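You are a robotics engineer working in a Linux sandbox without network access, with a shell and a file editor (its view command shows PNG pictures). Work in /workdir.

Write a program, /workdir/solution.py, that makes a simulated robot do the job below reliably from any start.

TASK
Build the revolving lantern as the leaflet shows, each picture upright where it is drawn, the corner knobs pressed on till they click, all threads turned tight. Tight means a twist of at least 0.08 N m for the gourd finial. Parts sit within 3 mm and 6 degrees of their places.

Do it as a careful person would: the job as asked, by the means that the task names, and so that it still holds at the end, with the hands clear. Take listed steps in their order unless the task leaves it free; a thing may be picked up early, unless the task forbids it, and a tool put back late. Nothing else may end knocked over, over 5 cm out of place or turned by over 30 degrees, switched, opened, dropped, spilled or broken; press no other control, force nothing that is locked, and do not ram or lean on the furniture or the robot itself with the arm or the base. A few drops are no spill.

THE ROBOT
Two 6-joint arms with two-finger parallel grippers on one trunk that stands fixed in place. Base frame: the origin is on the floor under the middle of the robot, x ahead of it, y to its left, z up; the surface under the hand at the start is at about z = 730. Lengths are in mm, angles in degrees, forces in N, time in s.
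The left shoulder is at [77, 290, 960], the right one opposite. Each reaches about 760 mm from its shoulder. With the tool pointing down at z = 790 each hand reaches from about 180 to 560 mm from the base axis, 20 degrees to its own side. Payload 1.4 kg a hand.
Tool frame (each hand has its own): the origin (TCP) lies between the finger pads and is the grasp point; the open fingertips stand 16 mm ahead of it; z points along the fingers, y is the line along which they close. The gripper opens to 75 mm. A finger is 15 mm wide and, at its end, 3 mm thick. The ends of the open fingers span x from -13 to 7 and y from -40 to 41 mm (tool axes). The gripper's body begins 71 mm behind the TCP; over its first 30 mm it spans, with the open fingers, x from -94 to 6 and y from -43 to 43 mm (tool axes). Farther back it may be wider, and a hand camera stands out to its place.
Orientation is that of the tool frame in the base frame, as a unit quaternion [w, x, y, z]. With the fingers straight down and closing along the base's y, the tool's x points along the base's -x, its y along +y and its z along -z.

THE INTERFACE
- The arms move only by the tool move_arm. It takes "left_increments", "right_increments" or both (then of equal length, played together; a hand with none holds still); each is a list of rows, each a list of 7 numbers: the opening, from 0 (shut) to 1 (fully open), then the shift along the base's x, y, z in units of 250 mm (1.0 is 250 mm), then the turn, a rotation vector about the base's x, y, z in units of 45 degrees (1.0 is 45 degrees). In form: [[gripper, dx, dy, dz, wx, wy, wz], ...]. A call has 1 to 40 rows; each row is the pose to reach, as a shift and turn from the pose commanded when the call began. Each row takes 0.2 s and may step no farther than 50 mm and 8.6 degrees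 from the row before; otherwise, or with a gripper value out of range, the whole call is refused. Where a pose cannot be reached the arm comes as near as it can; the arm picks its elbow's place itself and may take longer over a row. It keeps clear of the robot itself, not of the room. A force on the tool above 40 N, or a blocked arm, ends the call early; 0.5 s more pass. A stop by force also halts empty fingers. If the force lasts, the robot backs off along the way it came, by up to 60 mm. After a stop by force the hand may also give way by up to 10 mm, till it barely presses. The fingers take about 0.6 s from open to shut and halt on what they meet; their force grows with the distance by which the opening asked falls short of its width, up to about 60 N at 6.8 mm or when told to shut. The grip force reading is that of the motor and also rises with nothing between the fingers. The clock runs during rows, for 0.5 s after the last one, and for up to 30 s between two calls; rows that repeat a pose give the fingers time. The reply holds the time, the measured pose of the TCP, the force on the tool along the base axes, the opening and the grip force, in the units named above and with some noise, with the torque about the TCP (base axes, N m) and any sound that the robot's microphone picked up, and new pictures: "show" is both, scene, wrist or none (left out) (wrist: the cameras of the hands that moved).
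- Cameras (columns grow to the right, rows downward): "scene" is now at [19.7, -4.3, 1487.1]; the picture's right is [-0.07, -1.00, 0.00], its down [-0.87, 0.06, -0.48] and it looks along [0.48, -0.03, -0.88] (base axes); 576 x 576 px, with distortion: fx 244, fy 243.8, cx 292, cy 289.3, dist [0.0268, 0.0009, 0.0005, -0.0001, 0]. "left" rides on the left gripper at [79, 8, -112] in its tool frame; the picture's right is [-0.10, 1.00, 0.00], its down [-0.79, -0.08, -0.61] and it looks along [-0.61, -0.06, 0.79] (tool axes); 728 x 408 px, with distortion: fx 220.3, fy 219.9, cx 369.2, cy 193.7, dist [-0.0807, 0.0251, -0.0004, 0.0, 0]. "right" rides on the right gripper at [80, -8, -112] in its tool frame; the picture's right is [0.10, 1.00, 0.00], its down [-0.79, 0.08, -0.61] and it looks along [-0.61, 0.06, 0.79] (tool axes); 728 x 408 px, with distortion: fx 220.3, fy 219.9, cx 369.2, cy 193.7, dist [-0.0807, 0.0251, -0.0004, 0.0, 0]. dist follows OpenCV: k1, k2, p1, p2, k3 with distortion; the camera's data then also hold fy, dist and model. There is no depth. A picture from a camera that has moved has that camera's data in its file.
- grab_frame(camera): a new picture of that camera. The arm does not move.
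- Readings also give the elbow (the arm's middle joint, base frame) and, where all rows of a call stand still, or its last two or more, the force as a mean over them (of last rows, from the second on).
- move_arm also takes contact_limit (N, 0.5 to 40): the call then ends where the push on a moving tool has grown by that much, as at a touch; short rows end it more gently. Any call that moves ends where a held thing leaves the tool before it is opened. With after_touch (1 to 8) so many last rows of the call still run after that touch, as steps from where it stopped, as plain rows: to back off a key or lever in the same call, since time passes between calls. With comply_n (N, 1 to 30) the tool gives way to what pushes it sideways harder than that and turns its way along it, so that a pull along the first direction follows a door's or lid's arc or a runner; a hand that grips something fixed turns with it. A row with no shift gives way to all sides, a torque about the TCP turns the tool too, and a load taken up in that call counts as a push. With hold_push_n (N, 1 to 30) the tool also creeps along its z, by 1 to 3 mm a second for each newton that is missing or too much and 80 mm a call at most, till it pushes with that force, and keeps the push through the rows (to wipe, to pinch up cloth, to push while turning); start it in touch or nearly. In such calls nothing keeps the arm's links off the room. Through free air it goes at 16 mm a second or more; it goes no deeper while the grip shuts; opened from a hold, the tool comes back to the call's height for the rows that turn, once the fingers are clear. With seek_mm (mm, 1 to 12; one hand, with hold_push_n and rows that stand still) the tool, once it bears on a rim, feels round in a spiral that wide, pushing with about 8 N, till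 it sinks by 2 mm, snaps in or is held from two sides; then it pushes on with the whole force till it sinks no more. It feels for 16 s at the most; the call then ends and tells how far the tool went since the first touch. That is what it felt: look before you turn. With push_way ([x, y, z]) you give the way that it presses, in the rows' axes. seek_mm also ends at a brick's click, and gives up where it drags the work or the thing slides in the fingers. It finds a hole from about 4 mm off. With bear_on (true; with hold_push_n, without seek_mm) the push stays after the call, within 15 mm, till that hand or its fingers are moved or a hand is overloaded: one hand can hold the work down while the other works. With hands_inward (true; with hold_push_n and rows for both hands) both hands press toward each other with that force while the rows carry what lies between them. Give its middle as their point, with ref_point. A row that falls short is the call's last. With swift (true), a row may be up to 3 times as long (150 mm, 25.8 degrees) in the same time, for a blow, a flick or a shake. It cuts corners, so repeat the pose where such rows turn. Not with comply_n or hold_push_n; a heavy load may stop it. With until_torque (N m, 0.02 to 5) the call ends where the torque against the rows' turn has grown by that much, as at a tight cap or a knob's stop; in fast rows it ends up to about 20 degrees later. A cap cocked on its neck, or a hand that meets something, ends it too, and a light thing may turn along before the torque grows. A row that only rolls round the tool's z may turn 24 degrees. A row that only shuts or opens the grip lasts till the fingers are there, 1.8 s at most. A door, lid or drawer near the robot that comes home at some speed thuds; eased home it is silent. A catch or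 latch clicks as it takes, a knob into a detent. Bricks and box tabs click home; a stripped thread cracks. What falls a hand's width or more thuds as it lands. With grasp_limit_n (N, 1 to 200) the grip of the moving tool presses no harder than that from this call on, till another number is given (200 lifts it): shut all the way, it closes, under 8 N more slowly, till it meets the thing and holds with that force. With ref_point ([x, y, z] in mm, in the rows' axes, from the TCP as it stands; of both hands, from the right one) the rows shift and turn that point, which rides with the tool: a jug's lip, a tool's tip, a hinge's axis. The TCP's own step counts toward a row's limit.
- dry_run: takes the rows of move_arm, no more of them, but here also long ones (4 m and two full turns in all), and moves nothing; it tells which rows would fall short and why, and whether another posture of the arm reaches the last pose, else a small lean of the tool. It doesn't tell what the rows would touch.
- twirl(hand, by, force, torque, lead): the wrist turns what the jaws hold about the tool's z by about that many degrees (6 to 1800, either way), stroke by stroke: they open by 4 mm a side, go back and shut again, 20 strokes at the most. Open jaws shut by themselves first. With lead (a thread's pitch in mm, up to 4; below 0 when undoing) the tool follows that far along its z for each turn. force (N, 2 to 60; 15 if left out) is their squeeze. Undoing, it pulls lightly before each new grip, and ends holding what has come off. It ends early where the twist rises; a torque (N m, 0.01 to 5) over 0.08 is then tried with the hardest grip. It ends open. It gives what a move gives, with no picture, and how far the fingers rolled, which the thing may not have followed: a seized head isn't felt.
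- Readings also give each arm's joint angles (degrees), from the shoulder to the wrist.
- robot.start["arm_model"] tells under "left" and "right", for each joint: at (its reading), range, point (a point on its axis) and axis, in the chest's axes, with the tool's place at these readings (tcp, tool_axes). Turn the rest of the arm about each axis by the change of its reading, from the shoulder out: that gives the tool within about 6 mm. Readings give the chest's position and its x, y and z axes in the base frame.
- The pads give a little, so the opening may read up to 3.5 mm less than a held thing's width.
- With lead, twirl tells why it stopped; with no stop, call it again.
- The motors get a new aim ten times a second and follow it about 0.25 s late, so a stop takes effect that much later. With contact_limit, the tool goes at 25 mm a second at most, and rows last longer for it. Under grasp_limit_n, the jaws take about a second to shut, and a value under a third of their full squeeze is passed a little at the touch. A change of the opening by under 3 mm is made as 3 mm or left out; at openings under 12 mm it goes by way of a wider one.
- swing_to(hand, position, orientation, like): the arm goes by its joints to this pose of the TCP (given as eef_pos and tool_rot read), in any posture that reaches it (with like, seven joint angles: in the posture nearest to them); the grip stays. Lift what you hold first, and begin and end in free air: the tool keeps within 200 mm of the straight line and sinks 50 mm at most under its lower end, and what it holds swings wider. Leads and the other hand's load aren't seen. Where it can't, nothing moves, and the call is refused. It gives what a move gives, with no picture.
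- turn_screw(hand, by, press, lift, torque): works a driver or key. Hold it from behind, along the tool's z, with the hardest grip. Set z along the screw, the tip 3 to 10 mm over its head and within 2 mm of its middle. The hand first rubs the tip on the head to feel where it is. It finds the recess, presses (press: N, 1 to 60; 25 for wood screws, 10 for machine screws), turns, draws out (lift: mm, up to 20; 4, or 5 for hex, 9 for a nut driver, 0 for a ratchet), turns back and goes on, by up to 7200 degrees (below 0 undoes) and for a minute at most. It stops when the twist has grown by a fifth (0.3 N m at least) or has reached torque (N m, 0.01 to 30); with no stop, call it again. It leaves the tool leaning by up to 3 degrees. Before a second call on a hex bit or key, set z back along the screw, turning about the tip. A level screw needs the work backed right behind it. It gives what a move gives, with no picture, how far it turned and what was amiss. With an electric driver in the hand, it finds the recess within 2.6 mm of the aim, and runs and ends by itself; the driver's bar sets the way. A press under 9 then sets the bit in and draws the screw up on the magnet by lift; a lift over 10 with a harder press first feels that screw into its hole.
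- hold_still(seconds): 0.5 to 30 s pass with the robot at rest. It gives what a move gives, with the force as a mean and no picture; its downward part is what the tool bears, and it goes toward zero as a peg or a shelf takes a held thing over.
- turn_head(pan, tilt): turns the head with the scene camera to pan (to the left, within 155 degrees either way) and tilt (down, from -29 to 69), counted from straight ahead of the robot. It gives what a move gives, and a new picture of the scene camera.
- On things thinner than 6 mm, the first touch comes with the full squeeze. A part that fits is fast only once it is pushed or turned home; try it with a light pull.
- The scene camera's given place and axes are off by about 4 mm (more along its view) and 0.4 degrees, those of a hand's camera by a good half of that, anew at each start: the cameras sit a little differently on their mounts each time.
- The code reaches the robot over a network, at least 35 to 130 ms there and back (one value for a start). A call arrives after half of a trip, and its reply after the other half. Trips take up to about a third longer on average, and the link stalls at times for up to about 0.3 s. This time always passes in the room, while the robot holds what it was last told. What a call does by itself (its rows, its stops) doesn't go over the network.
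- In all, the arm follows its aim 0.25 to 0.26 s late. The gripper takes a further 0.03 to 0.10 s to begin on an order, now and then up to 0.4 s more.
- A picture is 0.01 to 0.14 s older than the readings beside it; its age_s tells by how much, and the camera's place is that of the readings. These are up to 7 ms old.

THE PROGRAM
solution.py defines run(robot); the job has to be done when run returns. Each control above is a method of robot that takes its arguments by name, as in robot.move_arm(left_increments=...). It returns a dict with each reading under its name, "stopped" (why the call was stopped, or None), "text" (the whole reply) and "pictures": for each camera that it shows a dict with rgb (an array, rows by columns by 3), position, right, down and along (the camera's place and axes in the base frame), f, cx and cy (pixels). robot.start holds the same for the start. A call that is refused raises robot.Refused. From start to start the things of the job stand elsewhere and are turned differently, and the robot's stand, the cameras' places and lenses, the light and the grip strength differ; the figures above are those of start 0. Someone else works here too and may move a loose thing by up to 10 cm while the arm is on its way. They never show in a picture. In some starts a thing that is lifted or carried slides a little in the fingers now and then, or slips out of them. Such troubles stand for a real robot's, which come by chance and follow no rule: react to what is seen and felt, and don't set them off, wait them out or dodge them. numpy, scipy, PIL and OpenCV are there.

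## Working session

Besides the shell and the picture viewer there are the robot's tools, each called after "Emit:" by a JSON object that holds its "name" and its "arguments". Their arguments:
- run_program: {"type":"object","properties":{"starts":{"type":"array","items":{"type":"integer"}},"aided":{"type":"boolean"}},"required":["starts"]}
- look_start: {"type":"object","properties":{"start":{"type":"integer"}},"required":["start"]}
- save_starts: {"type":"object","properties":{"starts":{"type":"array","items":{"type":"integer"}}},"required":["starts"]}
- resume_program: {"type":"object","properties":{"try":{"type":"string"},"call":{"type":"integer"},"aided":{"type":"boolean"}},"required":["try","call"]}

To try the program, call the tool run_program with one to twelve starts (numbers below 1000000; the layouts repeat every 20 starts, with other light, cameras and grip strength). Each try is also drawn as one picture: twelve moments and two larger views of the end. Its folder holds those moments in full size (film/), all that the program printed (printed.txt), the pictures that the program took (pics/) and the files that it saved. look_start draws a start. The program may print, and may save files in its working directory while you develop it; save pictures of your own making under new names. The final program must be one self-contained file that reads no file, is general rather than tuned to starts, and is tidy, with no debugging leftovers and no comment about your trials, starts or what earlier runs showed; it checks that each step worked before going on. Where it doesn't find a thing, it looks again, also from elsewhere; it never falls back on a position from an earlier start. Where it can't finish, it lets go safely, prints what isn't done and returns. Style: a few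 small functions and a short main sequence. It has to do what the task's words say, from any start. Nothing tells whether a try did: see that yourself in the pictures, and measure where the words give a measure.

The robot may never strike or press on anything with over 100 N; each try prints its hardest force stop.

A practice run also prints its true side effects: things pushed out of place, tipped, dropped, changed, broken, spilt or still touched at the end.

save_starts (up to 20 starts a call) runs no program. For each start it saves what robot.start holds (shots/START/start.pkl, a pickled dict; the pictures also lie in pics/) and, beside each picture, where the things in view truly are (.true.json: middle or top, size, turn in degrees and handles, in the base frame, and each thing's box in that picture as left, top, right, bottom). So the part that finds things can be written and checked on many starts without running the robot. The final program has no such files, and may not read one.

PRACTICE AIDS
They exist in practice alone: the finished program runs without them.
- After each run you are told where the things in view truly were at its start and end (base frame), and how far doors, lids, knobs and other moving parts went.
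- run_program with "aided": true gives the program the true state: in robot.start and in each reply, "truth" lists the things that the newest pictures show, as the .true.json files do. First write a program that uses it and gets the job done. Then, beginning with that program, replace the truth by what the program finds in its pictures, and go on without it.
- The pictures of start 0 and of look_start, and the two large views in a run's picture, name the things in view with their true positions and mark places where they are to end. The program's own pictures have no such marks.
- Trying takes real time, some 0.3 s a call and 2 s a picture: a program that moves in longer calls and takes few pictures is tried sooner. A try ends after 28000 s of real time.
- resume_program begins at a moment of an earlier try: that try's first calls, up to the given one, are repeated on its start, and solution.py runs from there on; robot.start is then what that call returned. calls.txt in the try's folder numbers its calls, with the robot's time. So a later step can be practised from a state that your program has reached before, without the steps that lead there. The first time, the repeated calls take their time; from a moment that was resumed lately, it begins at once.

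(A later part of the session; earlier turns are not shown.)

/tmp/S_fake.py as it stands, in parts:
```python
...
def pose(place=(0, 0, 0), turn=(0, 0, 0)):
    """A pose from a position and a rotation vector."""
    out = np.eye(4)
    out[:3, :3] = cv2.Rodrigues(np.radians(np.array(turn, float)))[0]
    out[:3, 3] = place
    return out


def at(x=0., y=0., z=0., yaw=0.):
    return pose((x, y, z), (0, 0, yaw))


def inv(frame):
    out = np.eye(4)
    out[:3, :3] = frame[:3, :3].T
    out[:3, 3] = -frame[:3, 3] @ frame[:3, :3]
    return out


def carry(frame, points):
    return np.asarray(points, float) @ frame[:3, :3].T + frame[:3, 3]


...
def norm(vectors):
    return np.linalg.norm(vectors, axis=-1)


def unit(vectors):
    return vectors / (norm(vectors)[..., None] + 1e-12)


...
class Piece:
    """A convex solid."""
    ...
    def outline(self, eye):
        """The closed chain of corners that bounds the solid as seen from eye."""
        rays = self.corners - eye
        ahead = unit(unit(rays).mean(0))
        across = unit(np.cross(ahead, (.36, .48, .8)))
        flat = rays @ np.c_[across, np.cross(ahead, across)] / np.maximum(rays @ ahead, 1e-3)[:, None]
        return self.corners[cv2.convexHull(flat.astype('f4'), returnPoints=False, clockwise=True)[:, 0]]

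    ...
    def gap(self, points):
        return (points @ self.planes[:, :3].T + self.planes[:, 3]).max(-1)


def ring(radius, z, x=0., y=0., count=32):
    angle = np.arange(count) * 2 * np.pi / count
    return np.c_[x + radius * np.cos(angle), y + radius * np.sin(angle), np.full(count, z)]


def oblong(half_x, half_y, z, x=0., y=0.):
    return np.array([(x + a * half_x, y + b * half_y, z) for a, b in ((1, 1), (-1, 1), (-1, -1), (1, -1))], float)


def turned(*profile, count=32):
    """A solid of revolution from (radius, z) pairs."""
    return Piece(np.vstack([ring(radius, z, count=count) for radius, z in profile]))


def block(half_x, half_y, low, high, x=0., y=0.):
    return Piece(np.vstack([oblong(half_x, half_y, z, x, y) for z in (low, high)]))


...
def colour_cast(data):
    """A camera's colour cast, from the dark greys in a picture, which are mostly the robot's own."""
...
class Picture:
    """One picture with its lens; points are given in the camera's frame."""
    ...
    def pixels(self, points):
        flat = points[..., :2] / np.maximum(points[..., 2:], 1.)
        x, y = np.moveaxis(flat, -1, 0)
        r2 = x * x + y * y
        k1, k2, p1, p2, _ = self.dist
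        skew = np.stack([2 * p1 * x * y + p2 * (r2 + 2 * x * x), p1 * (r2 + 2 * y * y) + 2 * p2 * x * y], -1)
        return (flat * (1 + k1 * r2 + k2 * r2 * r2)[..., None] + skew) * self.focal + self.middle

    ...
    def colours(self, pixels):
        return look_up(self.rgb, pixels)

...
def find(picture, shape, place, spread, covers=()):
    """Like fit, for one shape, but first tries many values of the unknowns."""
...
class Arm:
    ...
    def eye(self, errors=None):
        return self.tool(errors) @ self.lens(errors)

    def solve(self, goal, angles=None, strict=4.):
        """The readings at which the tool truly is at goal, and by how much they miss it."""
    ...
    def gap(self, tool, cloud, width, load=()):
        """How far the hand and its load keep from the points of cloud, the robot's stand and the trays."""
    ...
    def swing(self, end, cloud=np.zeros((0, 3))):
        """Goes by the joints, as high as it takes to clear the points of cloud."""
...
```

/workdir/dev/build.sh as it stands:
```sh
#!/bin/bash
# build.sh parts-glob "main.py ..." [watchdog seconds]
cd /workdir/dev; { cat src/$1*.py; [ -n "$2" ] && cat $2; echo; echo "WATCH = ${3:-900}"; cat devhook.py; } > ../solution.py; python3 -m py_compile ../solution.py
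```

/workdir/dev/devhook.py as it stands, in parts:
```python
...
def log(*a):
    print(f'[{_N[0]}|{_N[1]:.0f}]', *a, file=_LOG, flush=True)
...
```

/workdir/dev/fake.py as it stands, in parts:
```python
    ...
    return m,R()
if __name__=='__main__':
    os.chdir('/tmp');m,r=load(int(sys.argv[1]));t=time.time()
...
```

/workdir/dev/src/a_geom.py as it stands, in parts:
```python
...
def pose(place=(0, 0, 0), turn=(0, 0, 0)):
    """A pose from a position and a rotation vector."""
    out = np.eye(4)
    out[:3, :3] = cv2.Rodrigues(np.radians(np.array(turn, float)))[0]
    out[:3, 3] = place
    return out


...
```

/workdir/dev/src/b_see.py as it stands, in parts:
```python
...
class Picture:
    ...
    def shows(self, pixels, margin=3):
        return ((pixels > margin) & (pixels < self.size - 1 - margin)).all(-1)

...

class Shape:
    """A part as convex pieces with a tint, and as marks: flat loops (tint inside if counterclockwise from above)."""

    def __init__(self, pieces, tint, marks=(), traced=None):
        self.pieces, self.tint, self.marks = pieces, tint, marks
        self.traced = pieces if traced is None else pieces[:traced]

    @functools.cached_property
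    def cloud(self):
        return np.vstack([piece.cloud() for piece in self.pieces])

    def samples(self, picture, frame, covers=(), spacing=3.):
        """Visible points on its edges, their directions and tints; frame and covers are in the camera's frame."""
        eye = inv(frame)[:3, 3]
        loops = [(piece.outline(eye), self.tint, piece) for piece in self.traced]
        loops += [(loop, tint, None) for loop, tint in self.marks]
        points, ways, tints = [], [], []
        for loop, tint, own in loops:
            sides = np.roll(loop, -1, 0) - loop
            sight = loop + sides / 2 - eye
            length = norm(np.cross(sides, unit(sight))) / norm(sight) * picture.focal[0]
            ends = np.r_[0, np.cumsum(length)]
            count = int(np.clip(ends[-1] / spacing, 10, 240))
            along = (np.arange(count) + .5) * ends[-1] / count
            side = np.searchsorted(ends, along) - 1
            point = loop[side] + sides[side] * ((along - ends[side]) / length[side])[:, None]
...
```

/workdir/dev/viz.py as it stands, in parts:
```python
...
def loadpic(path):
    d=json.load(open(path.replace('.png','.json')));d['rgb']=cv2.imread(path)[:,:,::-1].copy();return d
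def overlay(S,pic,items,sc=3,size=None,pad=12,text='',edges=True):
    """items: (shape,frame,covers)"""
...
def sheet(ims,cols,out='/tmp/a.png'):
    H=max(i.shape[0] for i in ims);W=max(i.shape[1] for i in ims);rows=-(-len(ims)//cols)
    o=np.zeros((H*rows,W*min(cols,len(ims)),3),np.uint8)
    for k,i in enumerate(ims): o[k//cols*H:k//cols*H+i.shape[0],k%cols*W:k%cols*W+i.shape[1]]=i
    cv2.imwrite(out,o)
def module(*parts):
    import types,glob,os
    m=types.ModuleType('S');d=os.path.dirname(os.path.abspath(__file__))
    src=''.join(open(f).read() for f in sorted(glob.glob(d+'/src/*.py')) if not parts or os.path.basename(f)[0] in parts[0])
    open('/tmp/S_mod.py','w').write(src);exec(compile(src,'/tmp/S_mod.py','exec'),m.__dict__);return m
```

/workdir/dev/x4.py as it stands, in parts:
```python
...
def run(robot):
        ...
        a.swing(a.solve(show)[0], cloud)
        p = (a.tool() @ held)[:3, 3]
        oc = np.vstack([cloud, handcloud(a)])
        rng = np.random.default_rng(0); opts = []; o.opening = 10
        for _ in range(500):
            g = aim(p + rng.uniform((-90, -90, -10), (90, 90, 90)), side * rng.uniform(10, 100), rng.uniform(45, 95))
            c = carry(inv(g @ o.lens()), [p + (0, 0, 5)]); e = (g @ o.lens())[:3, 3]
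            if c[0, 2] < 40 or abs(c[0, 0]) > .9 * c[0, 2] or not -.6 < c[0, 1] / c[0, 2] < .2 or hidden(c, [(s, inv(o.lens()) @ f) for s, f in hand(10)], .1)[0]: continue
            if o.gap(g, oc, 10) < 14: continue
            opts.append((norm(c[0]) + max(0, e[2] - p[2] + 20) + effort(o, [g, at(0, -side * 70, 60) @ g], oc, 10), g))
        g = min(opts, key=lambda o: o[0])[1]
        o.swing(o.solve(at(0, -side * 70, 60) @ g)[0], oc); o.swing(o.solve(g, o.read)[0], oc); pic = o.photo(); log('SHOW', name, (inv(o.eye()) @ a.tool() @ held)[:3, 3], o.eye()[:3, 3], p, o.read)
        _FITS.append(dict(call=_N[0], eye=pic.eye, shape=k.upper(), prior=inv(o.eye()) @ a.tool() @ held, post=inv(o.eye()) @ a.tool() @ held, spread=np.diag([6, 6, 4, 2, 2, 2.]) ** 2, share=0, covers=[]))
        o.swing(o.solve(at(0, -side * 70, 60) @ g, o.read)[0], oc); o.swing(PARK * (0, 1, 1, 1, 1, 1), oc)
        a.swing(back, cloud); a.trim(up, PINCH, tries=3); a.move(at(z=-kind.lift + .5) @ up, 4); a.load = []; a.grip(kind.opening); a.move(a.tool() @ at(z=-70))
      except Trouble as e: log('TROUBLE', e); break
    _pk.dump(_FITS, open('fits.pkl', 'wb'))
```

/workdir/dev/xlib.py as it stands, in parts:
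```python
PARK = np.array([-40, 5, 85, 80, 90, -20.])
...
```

```bash
cd /workdir/dev; python3 - <<'E'
s=open('x4.py').read()
s=s.replace("        g = min(opts, key=lambda o: o[0])[1]\n        o.swing(o.solve(at(0, -side * 70, 60) @ g)[0], oc); o.swing(o.solve(g, o.read)[0], oc); pic","""        for _, g in sorted(opts, key=lambda o: o[0])[:8]:
            try: o.swing(o.solve(at(0, -side * 70, 60) @ g)[0], oc); o.swing(o.solve(g, o.read)[0], oc); break
            except Trouble: log('retry')
        pic""")
s=s.replace("o.swing(PARK * (0, 1, 1, 1, 1, 1), oc)","o.swing(PARK * (0.3, 1, 1, 1, 1, 1), oc)").replace("o.gap(g, oc, 10) < 14","o.gap(g, oc, 10) < 18")
open('x4.py','w').write(s)
E
./build.sh '[a-e]' "st.py xlib.py x4.py" 900; python3 fake.py 0 | grep -v swing
```

```text
===== candle0
grip candle (np.float64(2.7837752701477694), np.int64(30), 0)
SHOW candle0 [-72.5 -43.8 158.6] [264.4 124.7 862.5] [350. -30. 895.] [ 41.2   4.1 159.9 -62.8  96.   -1.2]
===== spindle0
grip spindle (np.float64(0.2946245478083546), np.int64(60), 20)
SHOW spindle0 [-44.  -19.7 120.2] [371.7  88.  846.4] [350. -30. 895.] [ 27.7  26.5 136.9 -66.9  41.3  -5.4]
===== drum0
grip drum (np.float64(0.18803075583794138), np.int64(90), 0)
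SHOW drum0 [-90.4 -24.8 116.7] [412.2  98.7 850.5] [350. -30. 895.] [ 22.5  30.9 130.6 -70.   38.   -1.7]
===== wheel0
grip wheel (np.float64(0.3789720048133881), np.int64(90), 0)
SHOW wheel0 [-72.5 -43.8 158.6] [264.4 124.7 862.5] [350. -30. 895.] [ 41.2   4.1 159.9 -62.8  96.   -1.2]
===== roof0
grip roof (np.float64(1.0153638512212848), np.int64(90), 0)
SHOW roof0 [  3.5 -77.6 173. ] [227.9 115.  889.9] [350. -30. 895.] [ 47.4  -9.3 159.2 -45.1  87.4  -2.5]
===== finial0
grip finial (np.float64(5.295547213814203), np.int64(300), 0)
SHOW finial0 [-72.5 -43.8 158.6] [264.4 124.7 862.5] [350. -30. 895.] [ 41.2   4.1 159.9 -62.8  96.   -1.2]
===== post1
grip post (np.float64(0.9426814026577304), np.int64(90), 20)
SHOW post1 [ 55.3 -43.9  86.2] [ 354.  -139.7  875.8] [350. -30. 895.] [ 23.4  16.3 151.2 -83.5  52.8   4. ]
===== knob1
grip knob (np.float64(191.8460155392255), np.int64(90), 20)
SHOW knob1 [ 76.4 -17.6 145.6] [ 378.  -182.5  837.6] [350. -30. 895.] [ 15.3  23.4 145.3 -72.2  38.   -5.1]
===== moon
grip panel (np.float64(7.4973217075141125), 180, 20)
SHOW moon [104.9 -43.9 118.8] [ 289.9 -182.5  881.4] [350. -30. 895.] [ 29.6  -4.8 163.1 -62.7  92.7   1.2]
cpu 14.907642602920532 sim 423.40000000000003
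```

Emit:
{"name": "resume_program", "arguments": {"try": "009_start0", "call": 35, "aided": true}}

```text
start 0: the program ran to its end; ended at 611 s after 186 calls; force stops 0; side effects: none; picture: runs/011_start0/film.png
truly, at the start (base frame, mm): lantern base middle [406.0, -85.0, 742.0], turned 6.0 degrees; bamboo post middle [246.0, 216.0, 816.0], turned -91.0 degrees; bamboo post middle [316.0, 215.0, 816.0], turned -91.0 degrees; bamboo post middle [386.0, 214.0, 816.0], turned -91.0 degrees; bamboo post middle [456.0, 213.0, 816.0], turned -91.0 degrees; red star panel middle [321.0, 325.0, 798.0], turned -91.0 degrees; yellow carp panel middle [460.0, 323.0, 798.0], turned -91.0 degrees; blue moon panel middle [251.0, 326.0, 798.0], turned -91.0 degrees; green lotus panel middle [390.0, 324.0, 798.0], turned -91.0 degrees; tin candle middle [260.0, -290.0, 749.0], turned -90.0 degrees; tin candle middle [260.0, -365.0, 749.0], turned -90.0 degrees; lantern spindle middle [260.0, -430.0, 797.0], turned -90.0 degrees; paper shadow drum middle [470.0, -300.0, 768.0], turned -90.0 degrees; foil vane wheel middle [357.0, -300.0, 744.0], turned -90.0 degrees; lantern roof middle [433.0, -445.0, 751.0], turned -90.0 degrees; corner knob middle [245.0, 158.0, 747.0], turned -91.0 degrees
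truly, at the end (base frame, mm): lantern base middle [344.0, -56.0, 742.0], turned 0.0 degrees; bamboo post middle [246.0, 216.0, 816.0], turned -91.0 degrees; bamboo post middle [387.0, 185.0, 760.0], turned -116.0 degrees; bamboo post middle [386.0, 215.0, 816.0], turned -91.0 degrees; bamboo post middle [456.0, 213.0, 816.0], turned -91.0 degrees; red star panel middle [321.0, 325.0, 798.0], turned -91.0 degrees; yellow carp panel middle [455.0, 323.0, 798.0], turned -91.0 degrees; blue moon panel middle [284.0, 326.0, 800.0], turned -91.0 degrees; green lotus panel middle [388.0, 324.0, 798.0], turned -91.0 degrees; tin candle middle [260.0, -291.0, 749.0], turned -90.0 degrees; tin candle middle [260.0, -365.0, 749.0], turned -90.0 degrees; lantern spindle middle [260.0, -430.0, 797.0], turned -91.0 degrees; paper shadow drum middle [465.0, -300.0, 768.0], turned -90.0 degrees; foil vane wheel middle [356.0, -300.0, 744.0], turned -90.0 degrees; lantern roof middle [432.0, -444.0, 751.0], turned -90.0 degrees; corner knob middle [245.0, 158.0, 747.0], turned -91.0 degrees
```

```bash
cd /workdir; grep -v swing runs/011*/log.txt | cut -c1-200 | grep -v '^ \['
```

```text
[0|0] ===== candle0
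[0|0] grip candle (np.float64(2.7837752701477694), np.int64(30), 0)
[2|94] locate 0.73 [ 2.12 -5.59  0.08 -0.    0.03 -0.  ]
[6|102] at grip [ 0.5  -0.39  0.35] [ 0.19  0.08 -0.14]
[7|106] gripped candle 36.8 12.8 [ 1.46 -0.88  1.2 ]
[13|122] SHOW candle0 [-72.   -40.13 162.55] [262.25 125.65 861.8 ] [349.64 -30.38 896.95] [ 41.8    3.92 159.81 -61.69  96.2   -1.1 ]
[21|146] ===== spindle0
[21|146] grip spindle (np.float64(0.29455168712953794), np.int64(60), 20)
[23|150] locate 0.42 [ -0.49 -14.36  -0.31  -0.25   0.28   0.  ]
[26|156] at grip [0.46 0.05 0.12] [-0.06  0.28 -0.3 ]
[27|159] gripped spindle 11.0 29.0 [0.73 0.05 0.58]
[33|177] SHOW spindle0 [-42.88 -21.02 120.8 ] [371.17  89.98 849.43] [350.57 -28.93 897.49] [ 27.79  25.85 137.08 -66.32  40.79  -5.2 ]
[39|199] ===== drum0
[39|199] grip drum (np.float64(0.18782058627751264), np.int64(90), 0)
[41|203] locate 0.74 [ 3.02 -5.33  0.76  0.06  0.02 -0.  ]
[45|212] at grip [-0.97 -0.09 -1.46] [ 0.48 -0.39 -0.3 ]
[46|215] gripped drum 13.5 16.2 [0.24 0.   0.44]
[52|231] SHOW drum0 [-90.07 -25.11 116.21] [412.98  95.84 849.18] [351.1  -32.33 893.79] [ 23.1   31.72 130.09 -70.6   38.21  -1.2 ]
[61|257] ===== wheel0
[61|257] grip wheel (np.float64(0.370826815570523), np.int64(90), 0)
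[63|261] locate 0.72 [ 2.87 -4.17 -3.26 -0.14 -0.14  0.  ]
[67|269] at grip [-1.86  0.84  0.34] [-0.07 -0.45 -0.01]
[68|272] gripped wheel 13.5 17.1 [-1.06  0.81  1.46]
[74|288] SHOW wheel0 [-72.28 -43.79 159.56] [263.43 125.11 863.45] [349.9  -29.92 896.44] [ 41.69   3.72 159.99 -62.5   96.1   -1.1 ]
[81|310] ===== roof0
[81|310] grip roof (np.float64(1.009773678409043), np.int64(90), 0)
[83|313] locate 0.81 [ 3.51 -6.57 -1.17 -0.23 -0.26  0.04]
[86|320] at grip [ 0.14  0.35 -0.48] [ 0.34  0.17 -0.12]
[87|323] gripped roof 16.5 42.5 [-0.37 -0.01 -0.09]
[93|340] SHOW roof0 [  5.34 -77.16 173.51] [226.77 115.11 888.08] [349.75 -29.58 893.44] [ 47.8   -8.82 159.48 -45.61  87.1   -2.2 ]
[101|365] ===== finial0
[101|365] grip finial (np.float64(5.297663549033137), np.int64(300), 0)
[104|374] locate 0.54 [15.28 -7.58  0.31 -0.01 -0.    0.  ]
[107|380] at grip [-0.16 -1.42  1.96] [ 0.09 -0.06 -0.16]
[108|384] gripped finial 24.2 16.8 [-0.16 -1.42  2.04]
[115|404] SHOW finial0 [-71.82 -45.75 157.14] [263.03 125.03 867.06] [348.55 -28.88 897.73] [ 41.68   2.44 159.88 -61.23  95.91  -1.  ]
[123|431] ===== post1
[125|440] grip post (np.float64(0.9427479830052182), np.int64(90), 20)
[127|444] locate 0.46 [-2.18  1.4   0.32 -0.34  1.49  0.18]
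[130|450] at grip [ 1.22 -2.29  0.43] [ 0.23 -0.02  0.48]
[131|453] gripped post 17.5 34.9 [ 2.11 -2.59  1.64]
[137|471] SHOW post1 [ 52.95 -44.58  88.95] [ 354.06 -139.49  878.37] [352.25 -28.66 898.76] [ 23.6   15.52 150.64 -81.5   52.32   4.19]
[145|496] ===== knob1
[145|496] grip knob (np.float64(191.84941789179345), np.int64(90), 20)
[147|499] locate 0.74 [ 1.85  5.66  0.5  -0.02  0.   -0.  ]
[151|508] at grip [-0.54 -0.67 -0.22] [-0.4  -0.18  0.18]
[152|510] gripped knob 17.2 35.9 [-3.42 -1.89  0.31]
[158|526] SHOW knob1 [104.33 -43.43 120.93] [ 290.52 -180.64  882.68] [350.53 -27.08 897.33] [ 30.21  -4.78 162.5  -61.79  92.49   1.3 ]
[167|551] ===== moon
[167|551] grip panel (np.float64(7.508609389010932), 180, 20)
[169|556] locate 0.47 [ 6.63 -0.81  0.   -6.87 -0.71 -1.02]
[173|565] at grip [1.2  0.47 2.15] [-0.29 -0.16  0.18]
[174|568] gripped panel 2.5 31.2 [ 0.   -3.03  2.53]
[180|587] SHOW moon [104.03 -44.03 118.88] [ 291.08 -179.89  883.22] [351.27 -27.92 896.36] [ 30.51  -4.71 162.37 -61.91  93.29   1.2 ]
[186|611] real 552.4223191738129 cpu 17.306066548
```

```bash
cd /workdir/dev; cat > fits.py <<'E'
"""helpers to look at recorded fits"""
import sys,glob,json,pickle,os,numpy as np,cv2,viz
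np.set_printoptions(precision=2,suppress=True,linewidth=200)
def shape_of(S,n):
    return eval(n,vars(S))
def load(S,run):
    d=glob.glob(f'/workdir/runs/{run}*')[0];F=pickle.load(open(d+'/fits.pkl','rb'));pics=[]
    for j in sorted(glob.glob(d+'/pics/*.json')):
        if '.true' in j: continue
        pics.append((np.array(json.load(open(j))['position']),j.replace('.json','.png')))
    casts={}
    for f in F:
        f['file']=min(pics,key=lambda p:np.linalg.norm(p[0]-f['eye'][:3,3]))[1];f['run']=os.path.basename(d)
        cam=f['file'].split('_')[-1][:-4]
        if cam not in casts: casts[cam]=S.colour_cast(viz.loadpic(sorted(glob.glob(d+f'/pics/*_{cam}.png'))[0]))
        f['cast']=casts[cam]
    return F
def pic(S,f): return S.Picture(viz.loadpic(f['file']),f['cast'])
def covers(S,f): return [(shape_of(S,n),fr) for n,fr in f['covers']]
def refit(S,f,shape=None,key='prior',scale=1):
    shape=shape or shape_of(S,f['shape']);P=pic(S,f);place=lambda x:f[key]@S.pose(x[:3],x[3:])
    x,c,sh=S.find(P,shape,place,f['spread']*scale**2+1e-6*np.eye(6),covers(S,f));return P,place(x),x,c,sh
if __name__=='__main__':
    # fits.py run sel cols size [re]
    S=viz.module('abcde');F=load(S,sys.argv[1]);sel=sys.argv[2].split(',');cols=int(sys.argv[3]);sz=int(sys.argv[4]);ims=[]
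    for i,f in enumerate(F):
        if not(sel==['all'] or str(f['call']) in sel or any(s.isalpha() and s in str(f['shape']) for s in sel)): continue
        P=pic(S,f);fr,sh=f['post'],f['share']
        if len(sys.argv)>5: P,fr,x,c,sh=refit(S,f);print(f['call'],f['shape'][:20],round(sh,2),x,np.sqrt(np.diag(c)))
        ims.append(viz.overlay(S,P,[(shape_of(S,f['shape']),fr,covers(S,f))],size=(sz,sz),text=f"{f['call']} {os.path.basename(f['file'])[:3]} {f['shape'][:12]} {sh:.2f}"))
    viz.sheet(ims,cols)
E
sed -i 's/    m=types.ModuleType(.S.);d=/    import sys;m=types.ModuleType("S");sys.modules["S"]=m;d=/' viz.py
python3 - <<'E'
import sys;sys.path.insert(0,'/workdir/dev')
import viz,fits,cv2,numpy as np
S=viz.module('abcde');F=fits.load(S,'011');ims=[]
for f in F:
    if f['share']==0:
        P=fits.pic(S,f);sh=fits.shape_of(S,f['shape']);u=P.pixels(S.carry(f['post'],sh.cloud));lo=np.maximum(u.min(0)-20,0).astype(int);hi=np.minimum(u.max(0)+20,P.size).astype(int)
        im=P.rgb[lo[1]:hi[1],lo[0]:hi[0],::-1].clip(0,255).astype('u1');sc=400/max(im.shape[:2]);ims.append(cv2.rotate(cv2.resize(im,None,fx=sc,fy=sc,interpolation=cv2.INTER_CUBIC),cv2.ROTATE_180));print(f['file'][-14:],sc)
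viz.sheet(ims,3)
E
```

```text
s/068_left.png 4.040404040404041
s/094_left.png 2.395209580838323
s/117_left.png 1.7391304347826086
s/143_left.png 2.5974025974025974
s/165_left.png 1.2345679012345678
s/191_left.png 4.705882352941177
/215_right.png 1.7094017094017093
/238_right.png 4.878048780487805
/262_right.png 1.2461059190031152
```

View /tmp/a.png

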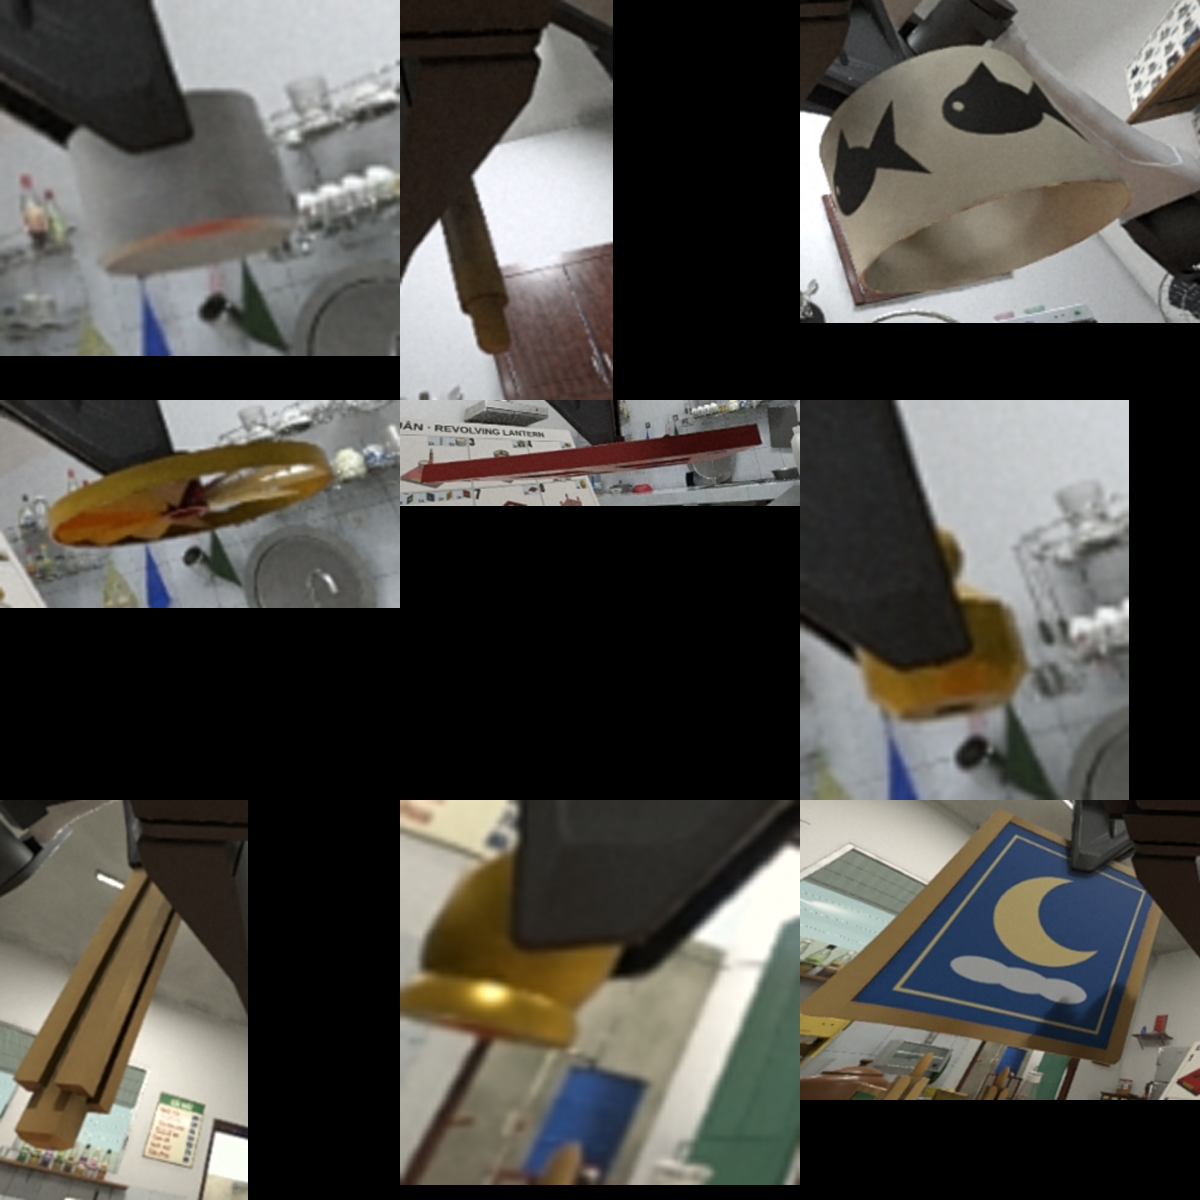

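```bash
cd /workdir/dev; cat >> fits.py <<'E'
def profile(S,P,frame,half,z0,z1,sc=8,text='',gain=1.,shape=None):
    eye=S.inv(frame)[:3,3];u=S.unit(np.cross((0,0,1.),eye));U,Z=np.meshgrid(np.arange(-half,half,1/sc),np.arange(z1,z0,-1/sc))
    im=(P.colours(P.pixels(S.carry(frame,U[...,None]*u+Z[...,None]*np.array((0,0,1.)))))*gain)[:,:,::-1].clip(0,255).astype('u1').copy()
    step=5 if sc>=5 else 10
    for z in range(int(np.ceil(z0/step))*step,int(z1),step):
        r=int((z1-z)*sc);im[min(r,len(im)-1),::6]=(0,255,255);cv2.putText(im,str(z),(0,r),0,.35,(0,255,255))
    for x in range(-int(half/step)*step,int(half),step): im[::6,int((x+half)*sc)]=(0,255,255) if x else (255,0,255)
    cv2.putText(im,text+f' el{np.degrees(np.arctan2(eye[2]-(z0+z1)/2,np.hypot(*eye[:2]))):.0f}',(25,10),0,.4,(255,255,255));return im
E
python3 - <<'E'
s=open('/workdir/dev/fits.py').read();i=s.index("if __name__");j=s.index("def profile");open('/workdir/dev/fits.py','w').write(s[:i]+s[j:]+s[i:j])
E
python3 - <<'E'
import sys;sys.path.insert(0,'/workdir/dev')
import viz,fits,cv2,numpy as np
S=viz.module('abcde');F=fits.load(S,'011');ims=[]
R={'CANDLE':(28,-8,36),'SPINDLE':(20,-8,36),'FINIAL':(24,-8,46),'POST':(24,-8,36),'KNOB':(22,-8,36),'WHEEL':(24,-8,36)}
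for f in F:
    if f['share']==0 and f['shape'] in R: ims.append(fits.profile(S,fits.pic(S,f),f['post'],*R[f['shape']],sc=7,text=f['shape'],gain=1.5))
viz.sheet(ims,3,'/tmp/b.png')
E
python3 fits.py 011 2,23,41,63,83,104,127,147,169 3 330
```

```text
(no output)
```

View /tmp/b.png

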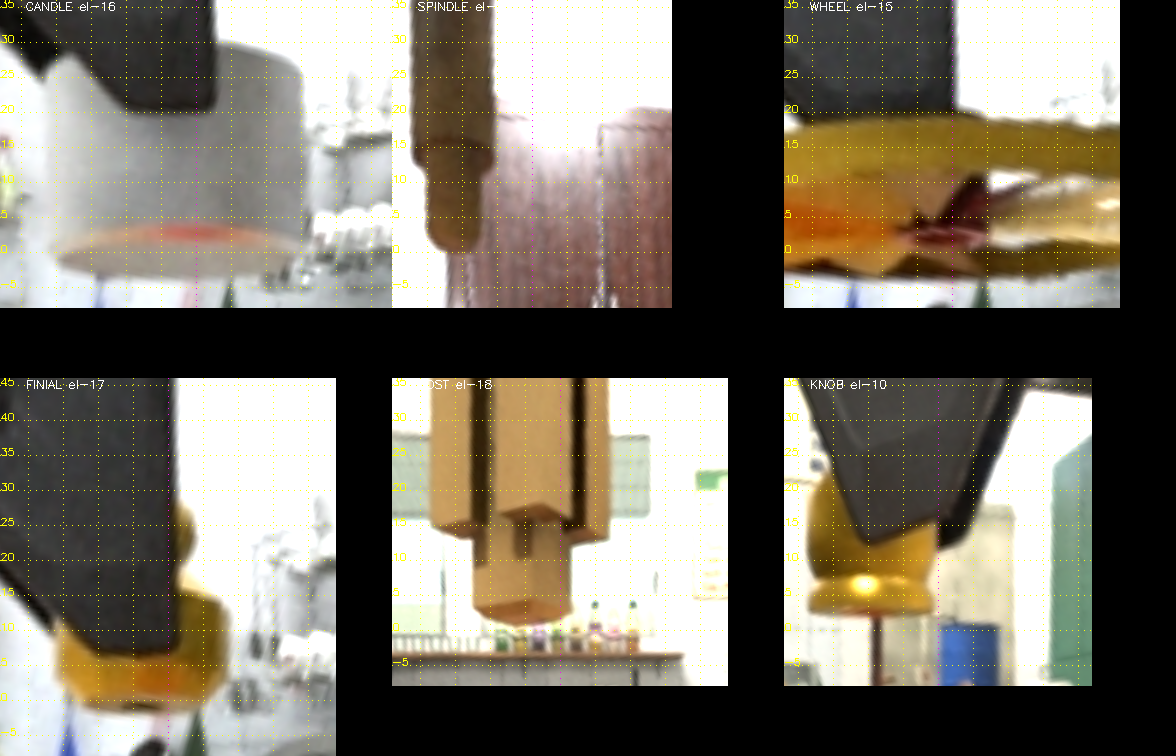

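View /tmp/a.png

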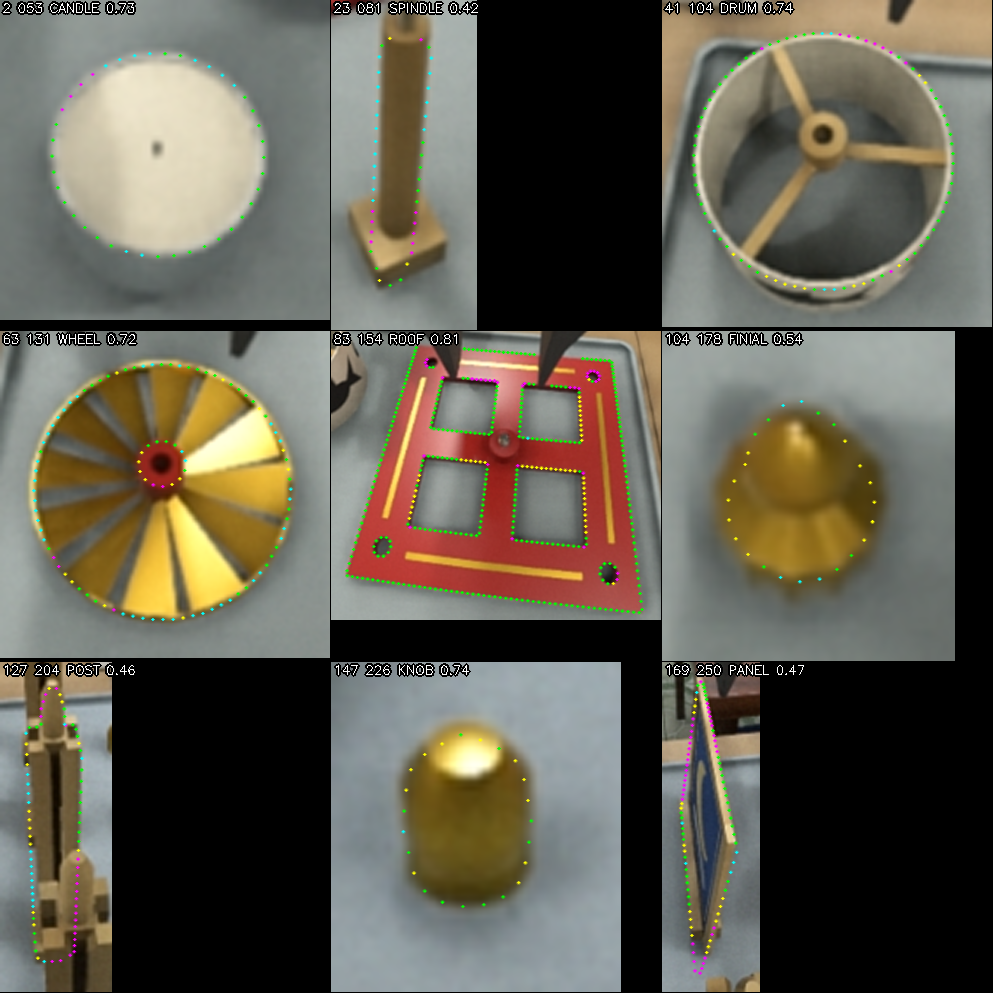

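```bash
cd /workdir/dev; python3 - <<'E'
p='src/b_see.py';s=open(p).read()
i=s.index("class Shape:");j=s.index("    @functools.cached_property")
s=s[:i]+'''class Shape:
    """A body of convex pieces, and flat marks on it: loops with the tint inside if counterclockwise from above.

    Both are given with the tint that sets them off, or pieces with None if their outline is not to be looked for.
    """

    def __init__(self, solids, marks=()):
        self.solids, self.marks = list(solids), list(marks)
        self.pieces = [piece for piece, _ in solids]

    def __add__(self, other):
        return Shape(self.solids + other.solids, self.marks + other.marks)

    def moved(self, frame, traced=True):
        return Shape([(Piece(carry(frame, piece.corners)), tint if traced else None) for piece, tint in self.solids],
                     [(carry(frame, loop), tint) for loop, tint in self.marks if traced])

'''+s[j:]
s=s.replace("loops = [(piece.outline(eye), self.tint, piece) for piece in self.traced]","loops = [(piece.outline(eye), tint, piece) for piece, tint in self.solids if tint]")
open(p,'w').write(s)
E
cat > src/c_parts.py <<'E'


# ---------------------------------------------------------------- the parts, each in its own frame with z up

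TABLE, TRAY, DECK = 730., 736., 754.
CORNERS = ((60, 60), (-60, 60), (-60, -60), (60, -60))
WELLS = ((33, 0), (-33, 0))

BASE = Shape([(block(75, 75, -14, 0), None)], [
    (loop, lacquer) for loop in [oblong(75, 75, 0), ring(4.05, 0)[::-1]]
    + [oblong(5.1, 5.1, 0, *corner)[::-1] for corner in CORNERS] + [ring(19.6, 0, *well)[::-1] for well in WELLS]])
CANDLE = Shape([(turned((17.5, 0), (19, 1.5), (19, 25)), None)], [(ring(18, 25), bright)])
SPINDLE = Shape([(turned((6, 14), (6, 96)), yellow), (turned((2.5, 0), (4, 3), (4, 14)), yellow),
                 (turned((2.5, 96), (2.5, 122)), None)])
SPINDLE_HOLDER = Shape([(block(11, 11, 0, 10), yellow)])
DRUM = Shape([(turned((7, 50), (7, 64)), yellow), (turned((40.5, 0), (40.5, 52)), None)],
             [(ring(40.5, 52), bright), (ring(3, 64)[::-1], bright)])
WHEEL = Shape([(turned((40, 0), (40, 7)), yellow), (turned((7, 0), (7, 17)), None)], [(ring(7, 17), red), (ring(3, 17)[::-1], lacquer)])
POST = Shape([(block(9, 9, 14, 138), yellow), (Piece([*oblong(3.5, 3.5, 0), *block(5, 5, 2, 14).corners]), yellow),
              (turned((4, 138), (4, 152), (2, 160)), yellow)])
POST_HOLDER = Shape([(block(12, 12, 0, 10), yellow)])
PANEL = Shape([(block(54.5, 1.5, 0, 124), yellow)])
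ROOF = Shape([(block(75, 75, 0, 8), None), (turned((8.5, 8), (8.5, 20)), None), (turned((3, 20), (3, 30)), None)], [
    (loop, lacquer) for loop in [oblong(75, 75, 8)] + [ring(4.6, 8, *corner)[::-1] for corner in CORNERS]
    + [oblong(20, 20, 8, x * 29 / 60, y * 29 / 60)[::-1] for x, y in CORNERS]])
KNOB = Shape([(turned((9, 0), (9, 4), (9, 12), (7, 18), (4, 22), (1, 23)), gold)])
FINIAL = Shape([(turned((8, 0), (12.5, 5), (12.5, 12), (8, 17)), gold), (turned((5, 17), (7, 23), (5, 29), (1, 34)), gold)])

FINGER = [(x, y, z) for z, low, high, thick in ((16, -3, 7, 3), (-14, -19, 7, 13), (-48, -45, 7, 24.5), (-71, -48, 7, 24.5))
          for x in (low, high) for y in (0, thick)]
FINGERS = [Shape([(Piece(np.array(FINGER) * (1, side, 1)), None)]) for side in (1, -1)]
PALM = Shape([(Piece([(x, y, z) for x in (-94, 7) for y in (-46, 46) for z in (-67, -240)]), None)])
HOUSING = Shape([(Piece([(x, y, z) for x, z in ((97, -96), (113, -117), (80, -150), (0, -200), (0, -110))
                         for y in (-32, 32)]), None)])
STAND = Shape([(block(125, 440, 800, 866, x=38), None)])


def hand(width):
    """The gripper's shapes with their frames in the tool's frame."""
    return [(FINGERS[0], at(y=width / 2)), (FINGERS[1], at(y=-width / 2)), (PALM, at())]
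E
python3 - <<'E'
import sys;sys.path.insert(0,'/workdir/dev')
import viz,fits,cv2,numpy as np
S=viz.module('abcde');F=fits.load(S,'011');ims=[]
f=[f for f in F if f['call']==23][0]
P,fr,x,c,sh=fits.refit(S,f,S.SPINDLE+S.SPINDLE_HOLDER,scale=1.5);print(x,sh)
ims+=[viz.overlay(S,P,[(S.SPINDLE+S.SPINDLE_HOLDER,fr,[])],size=(260,600)),fits.profile(S,P,fr,25,-10,130,sc=4.3)]
F2=fits.load(S,'009');f=[g for g in F2 if g['call']==28][0];P=fits.pic(S,f);W=f['post']@S.inv(S.at(344,-56,754,0))
g=dict(f,prior=W@S.at(316,215,736,-91),spread=np.diag([3,3,.5,.5,.5,1])**2,covers=[])
for f in F2:
    P=fits.pic(S,f);W=f['post']@S.inv(S.at(344,-56,754,0));u=P.pixels(S.carry(W,[(316,215,736),(316,215,896),(260,-430,736),(260,-430,860)]));print(f['call'],f['file'][-13:],P.shows(u),u.round().ravel())
viz.sheet(ims,3)
E
```

```text
[ 6.09 -6.72 -0.62 -0.55 -1.17  0.  ] 0.8653846153846154
5 006_right.png [ True  True False False] [    545.     150.     618.     247.   -2147.   -1750. -575670. -269276.]
7 009_right.png [ True  True False False] [ 4.22e+02  2.12e+02  4.49e+02  2.93e+02 -2.94e+12 -1.94e+13 -4.22e+11 -3.07e+12]
9 012_right.png [False False  True  True] [ 2.57e+03 -1.49e+03  1.33e+12 -3.08e+11  1.75e+02  1.52e+02  1.14e+02  2.07e+02]
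11 015_right.png [ True False False False] [ 3.69e+02  3.00e+02  3.69e+02  4.45e+02  1.05e+13 -2.90e+13  4.33e+12 -9.24e+12]
19 025_right.png [ True False False False] [ 3.69e+02  2.90e+02  3.69e+02  4.22e+02  1.19e+13 -3.34e+13  5.01e+12 -1.10e+13]
21 028_right.png [ True  True False False] [ 5.17e+02  1.82e+02  5.49e+02  2.90e+02 -1.97e+13 -1.75e+13 -9.74e+12 -4.39e+12]
23 031_right.png [ True  True False False] [ 3.71e+02  2.70e+02  3.92e+02  3.80e+02  5.75e+10 -1.83e+11  8.34e+12 -1.80e+13]
25 034_right.png [False False  True  True] [ 1.59e+03 -1.49e+03  1.51e+12 -1.50e+12  2.05e+02  2.11e+02  1.44e+02  2.64e+02]
28 /039_left.png [False False  True  True] [   884.   -559.  68308. -48971.    215.    184.    191.    239.]
30 /041_left.png [ True False  True False] [636.  78. 839. 233.  77.  56. -75. 111.]
32 /044_left.png [False False  True  True] [-1.04e+03 -7.94e+03 -9.24e+10 -8.16e+11  3.44e+02  2.59e+02  3.51e+02  3.13e+02]
34 /047_left.png [ True False False False] [      597.       160.      1010.       333.     -2027.     -1306. -18603067.  -7426999.]
```

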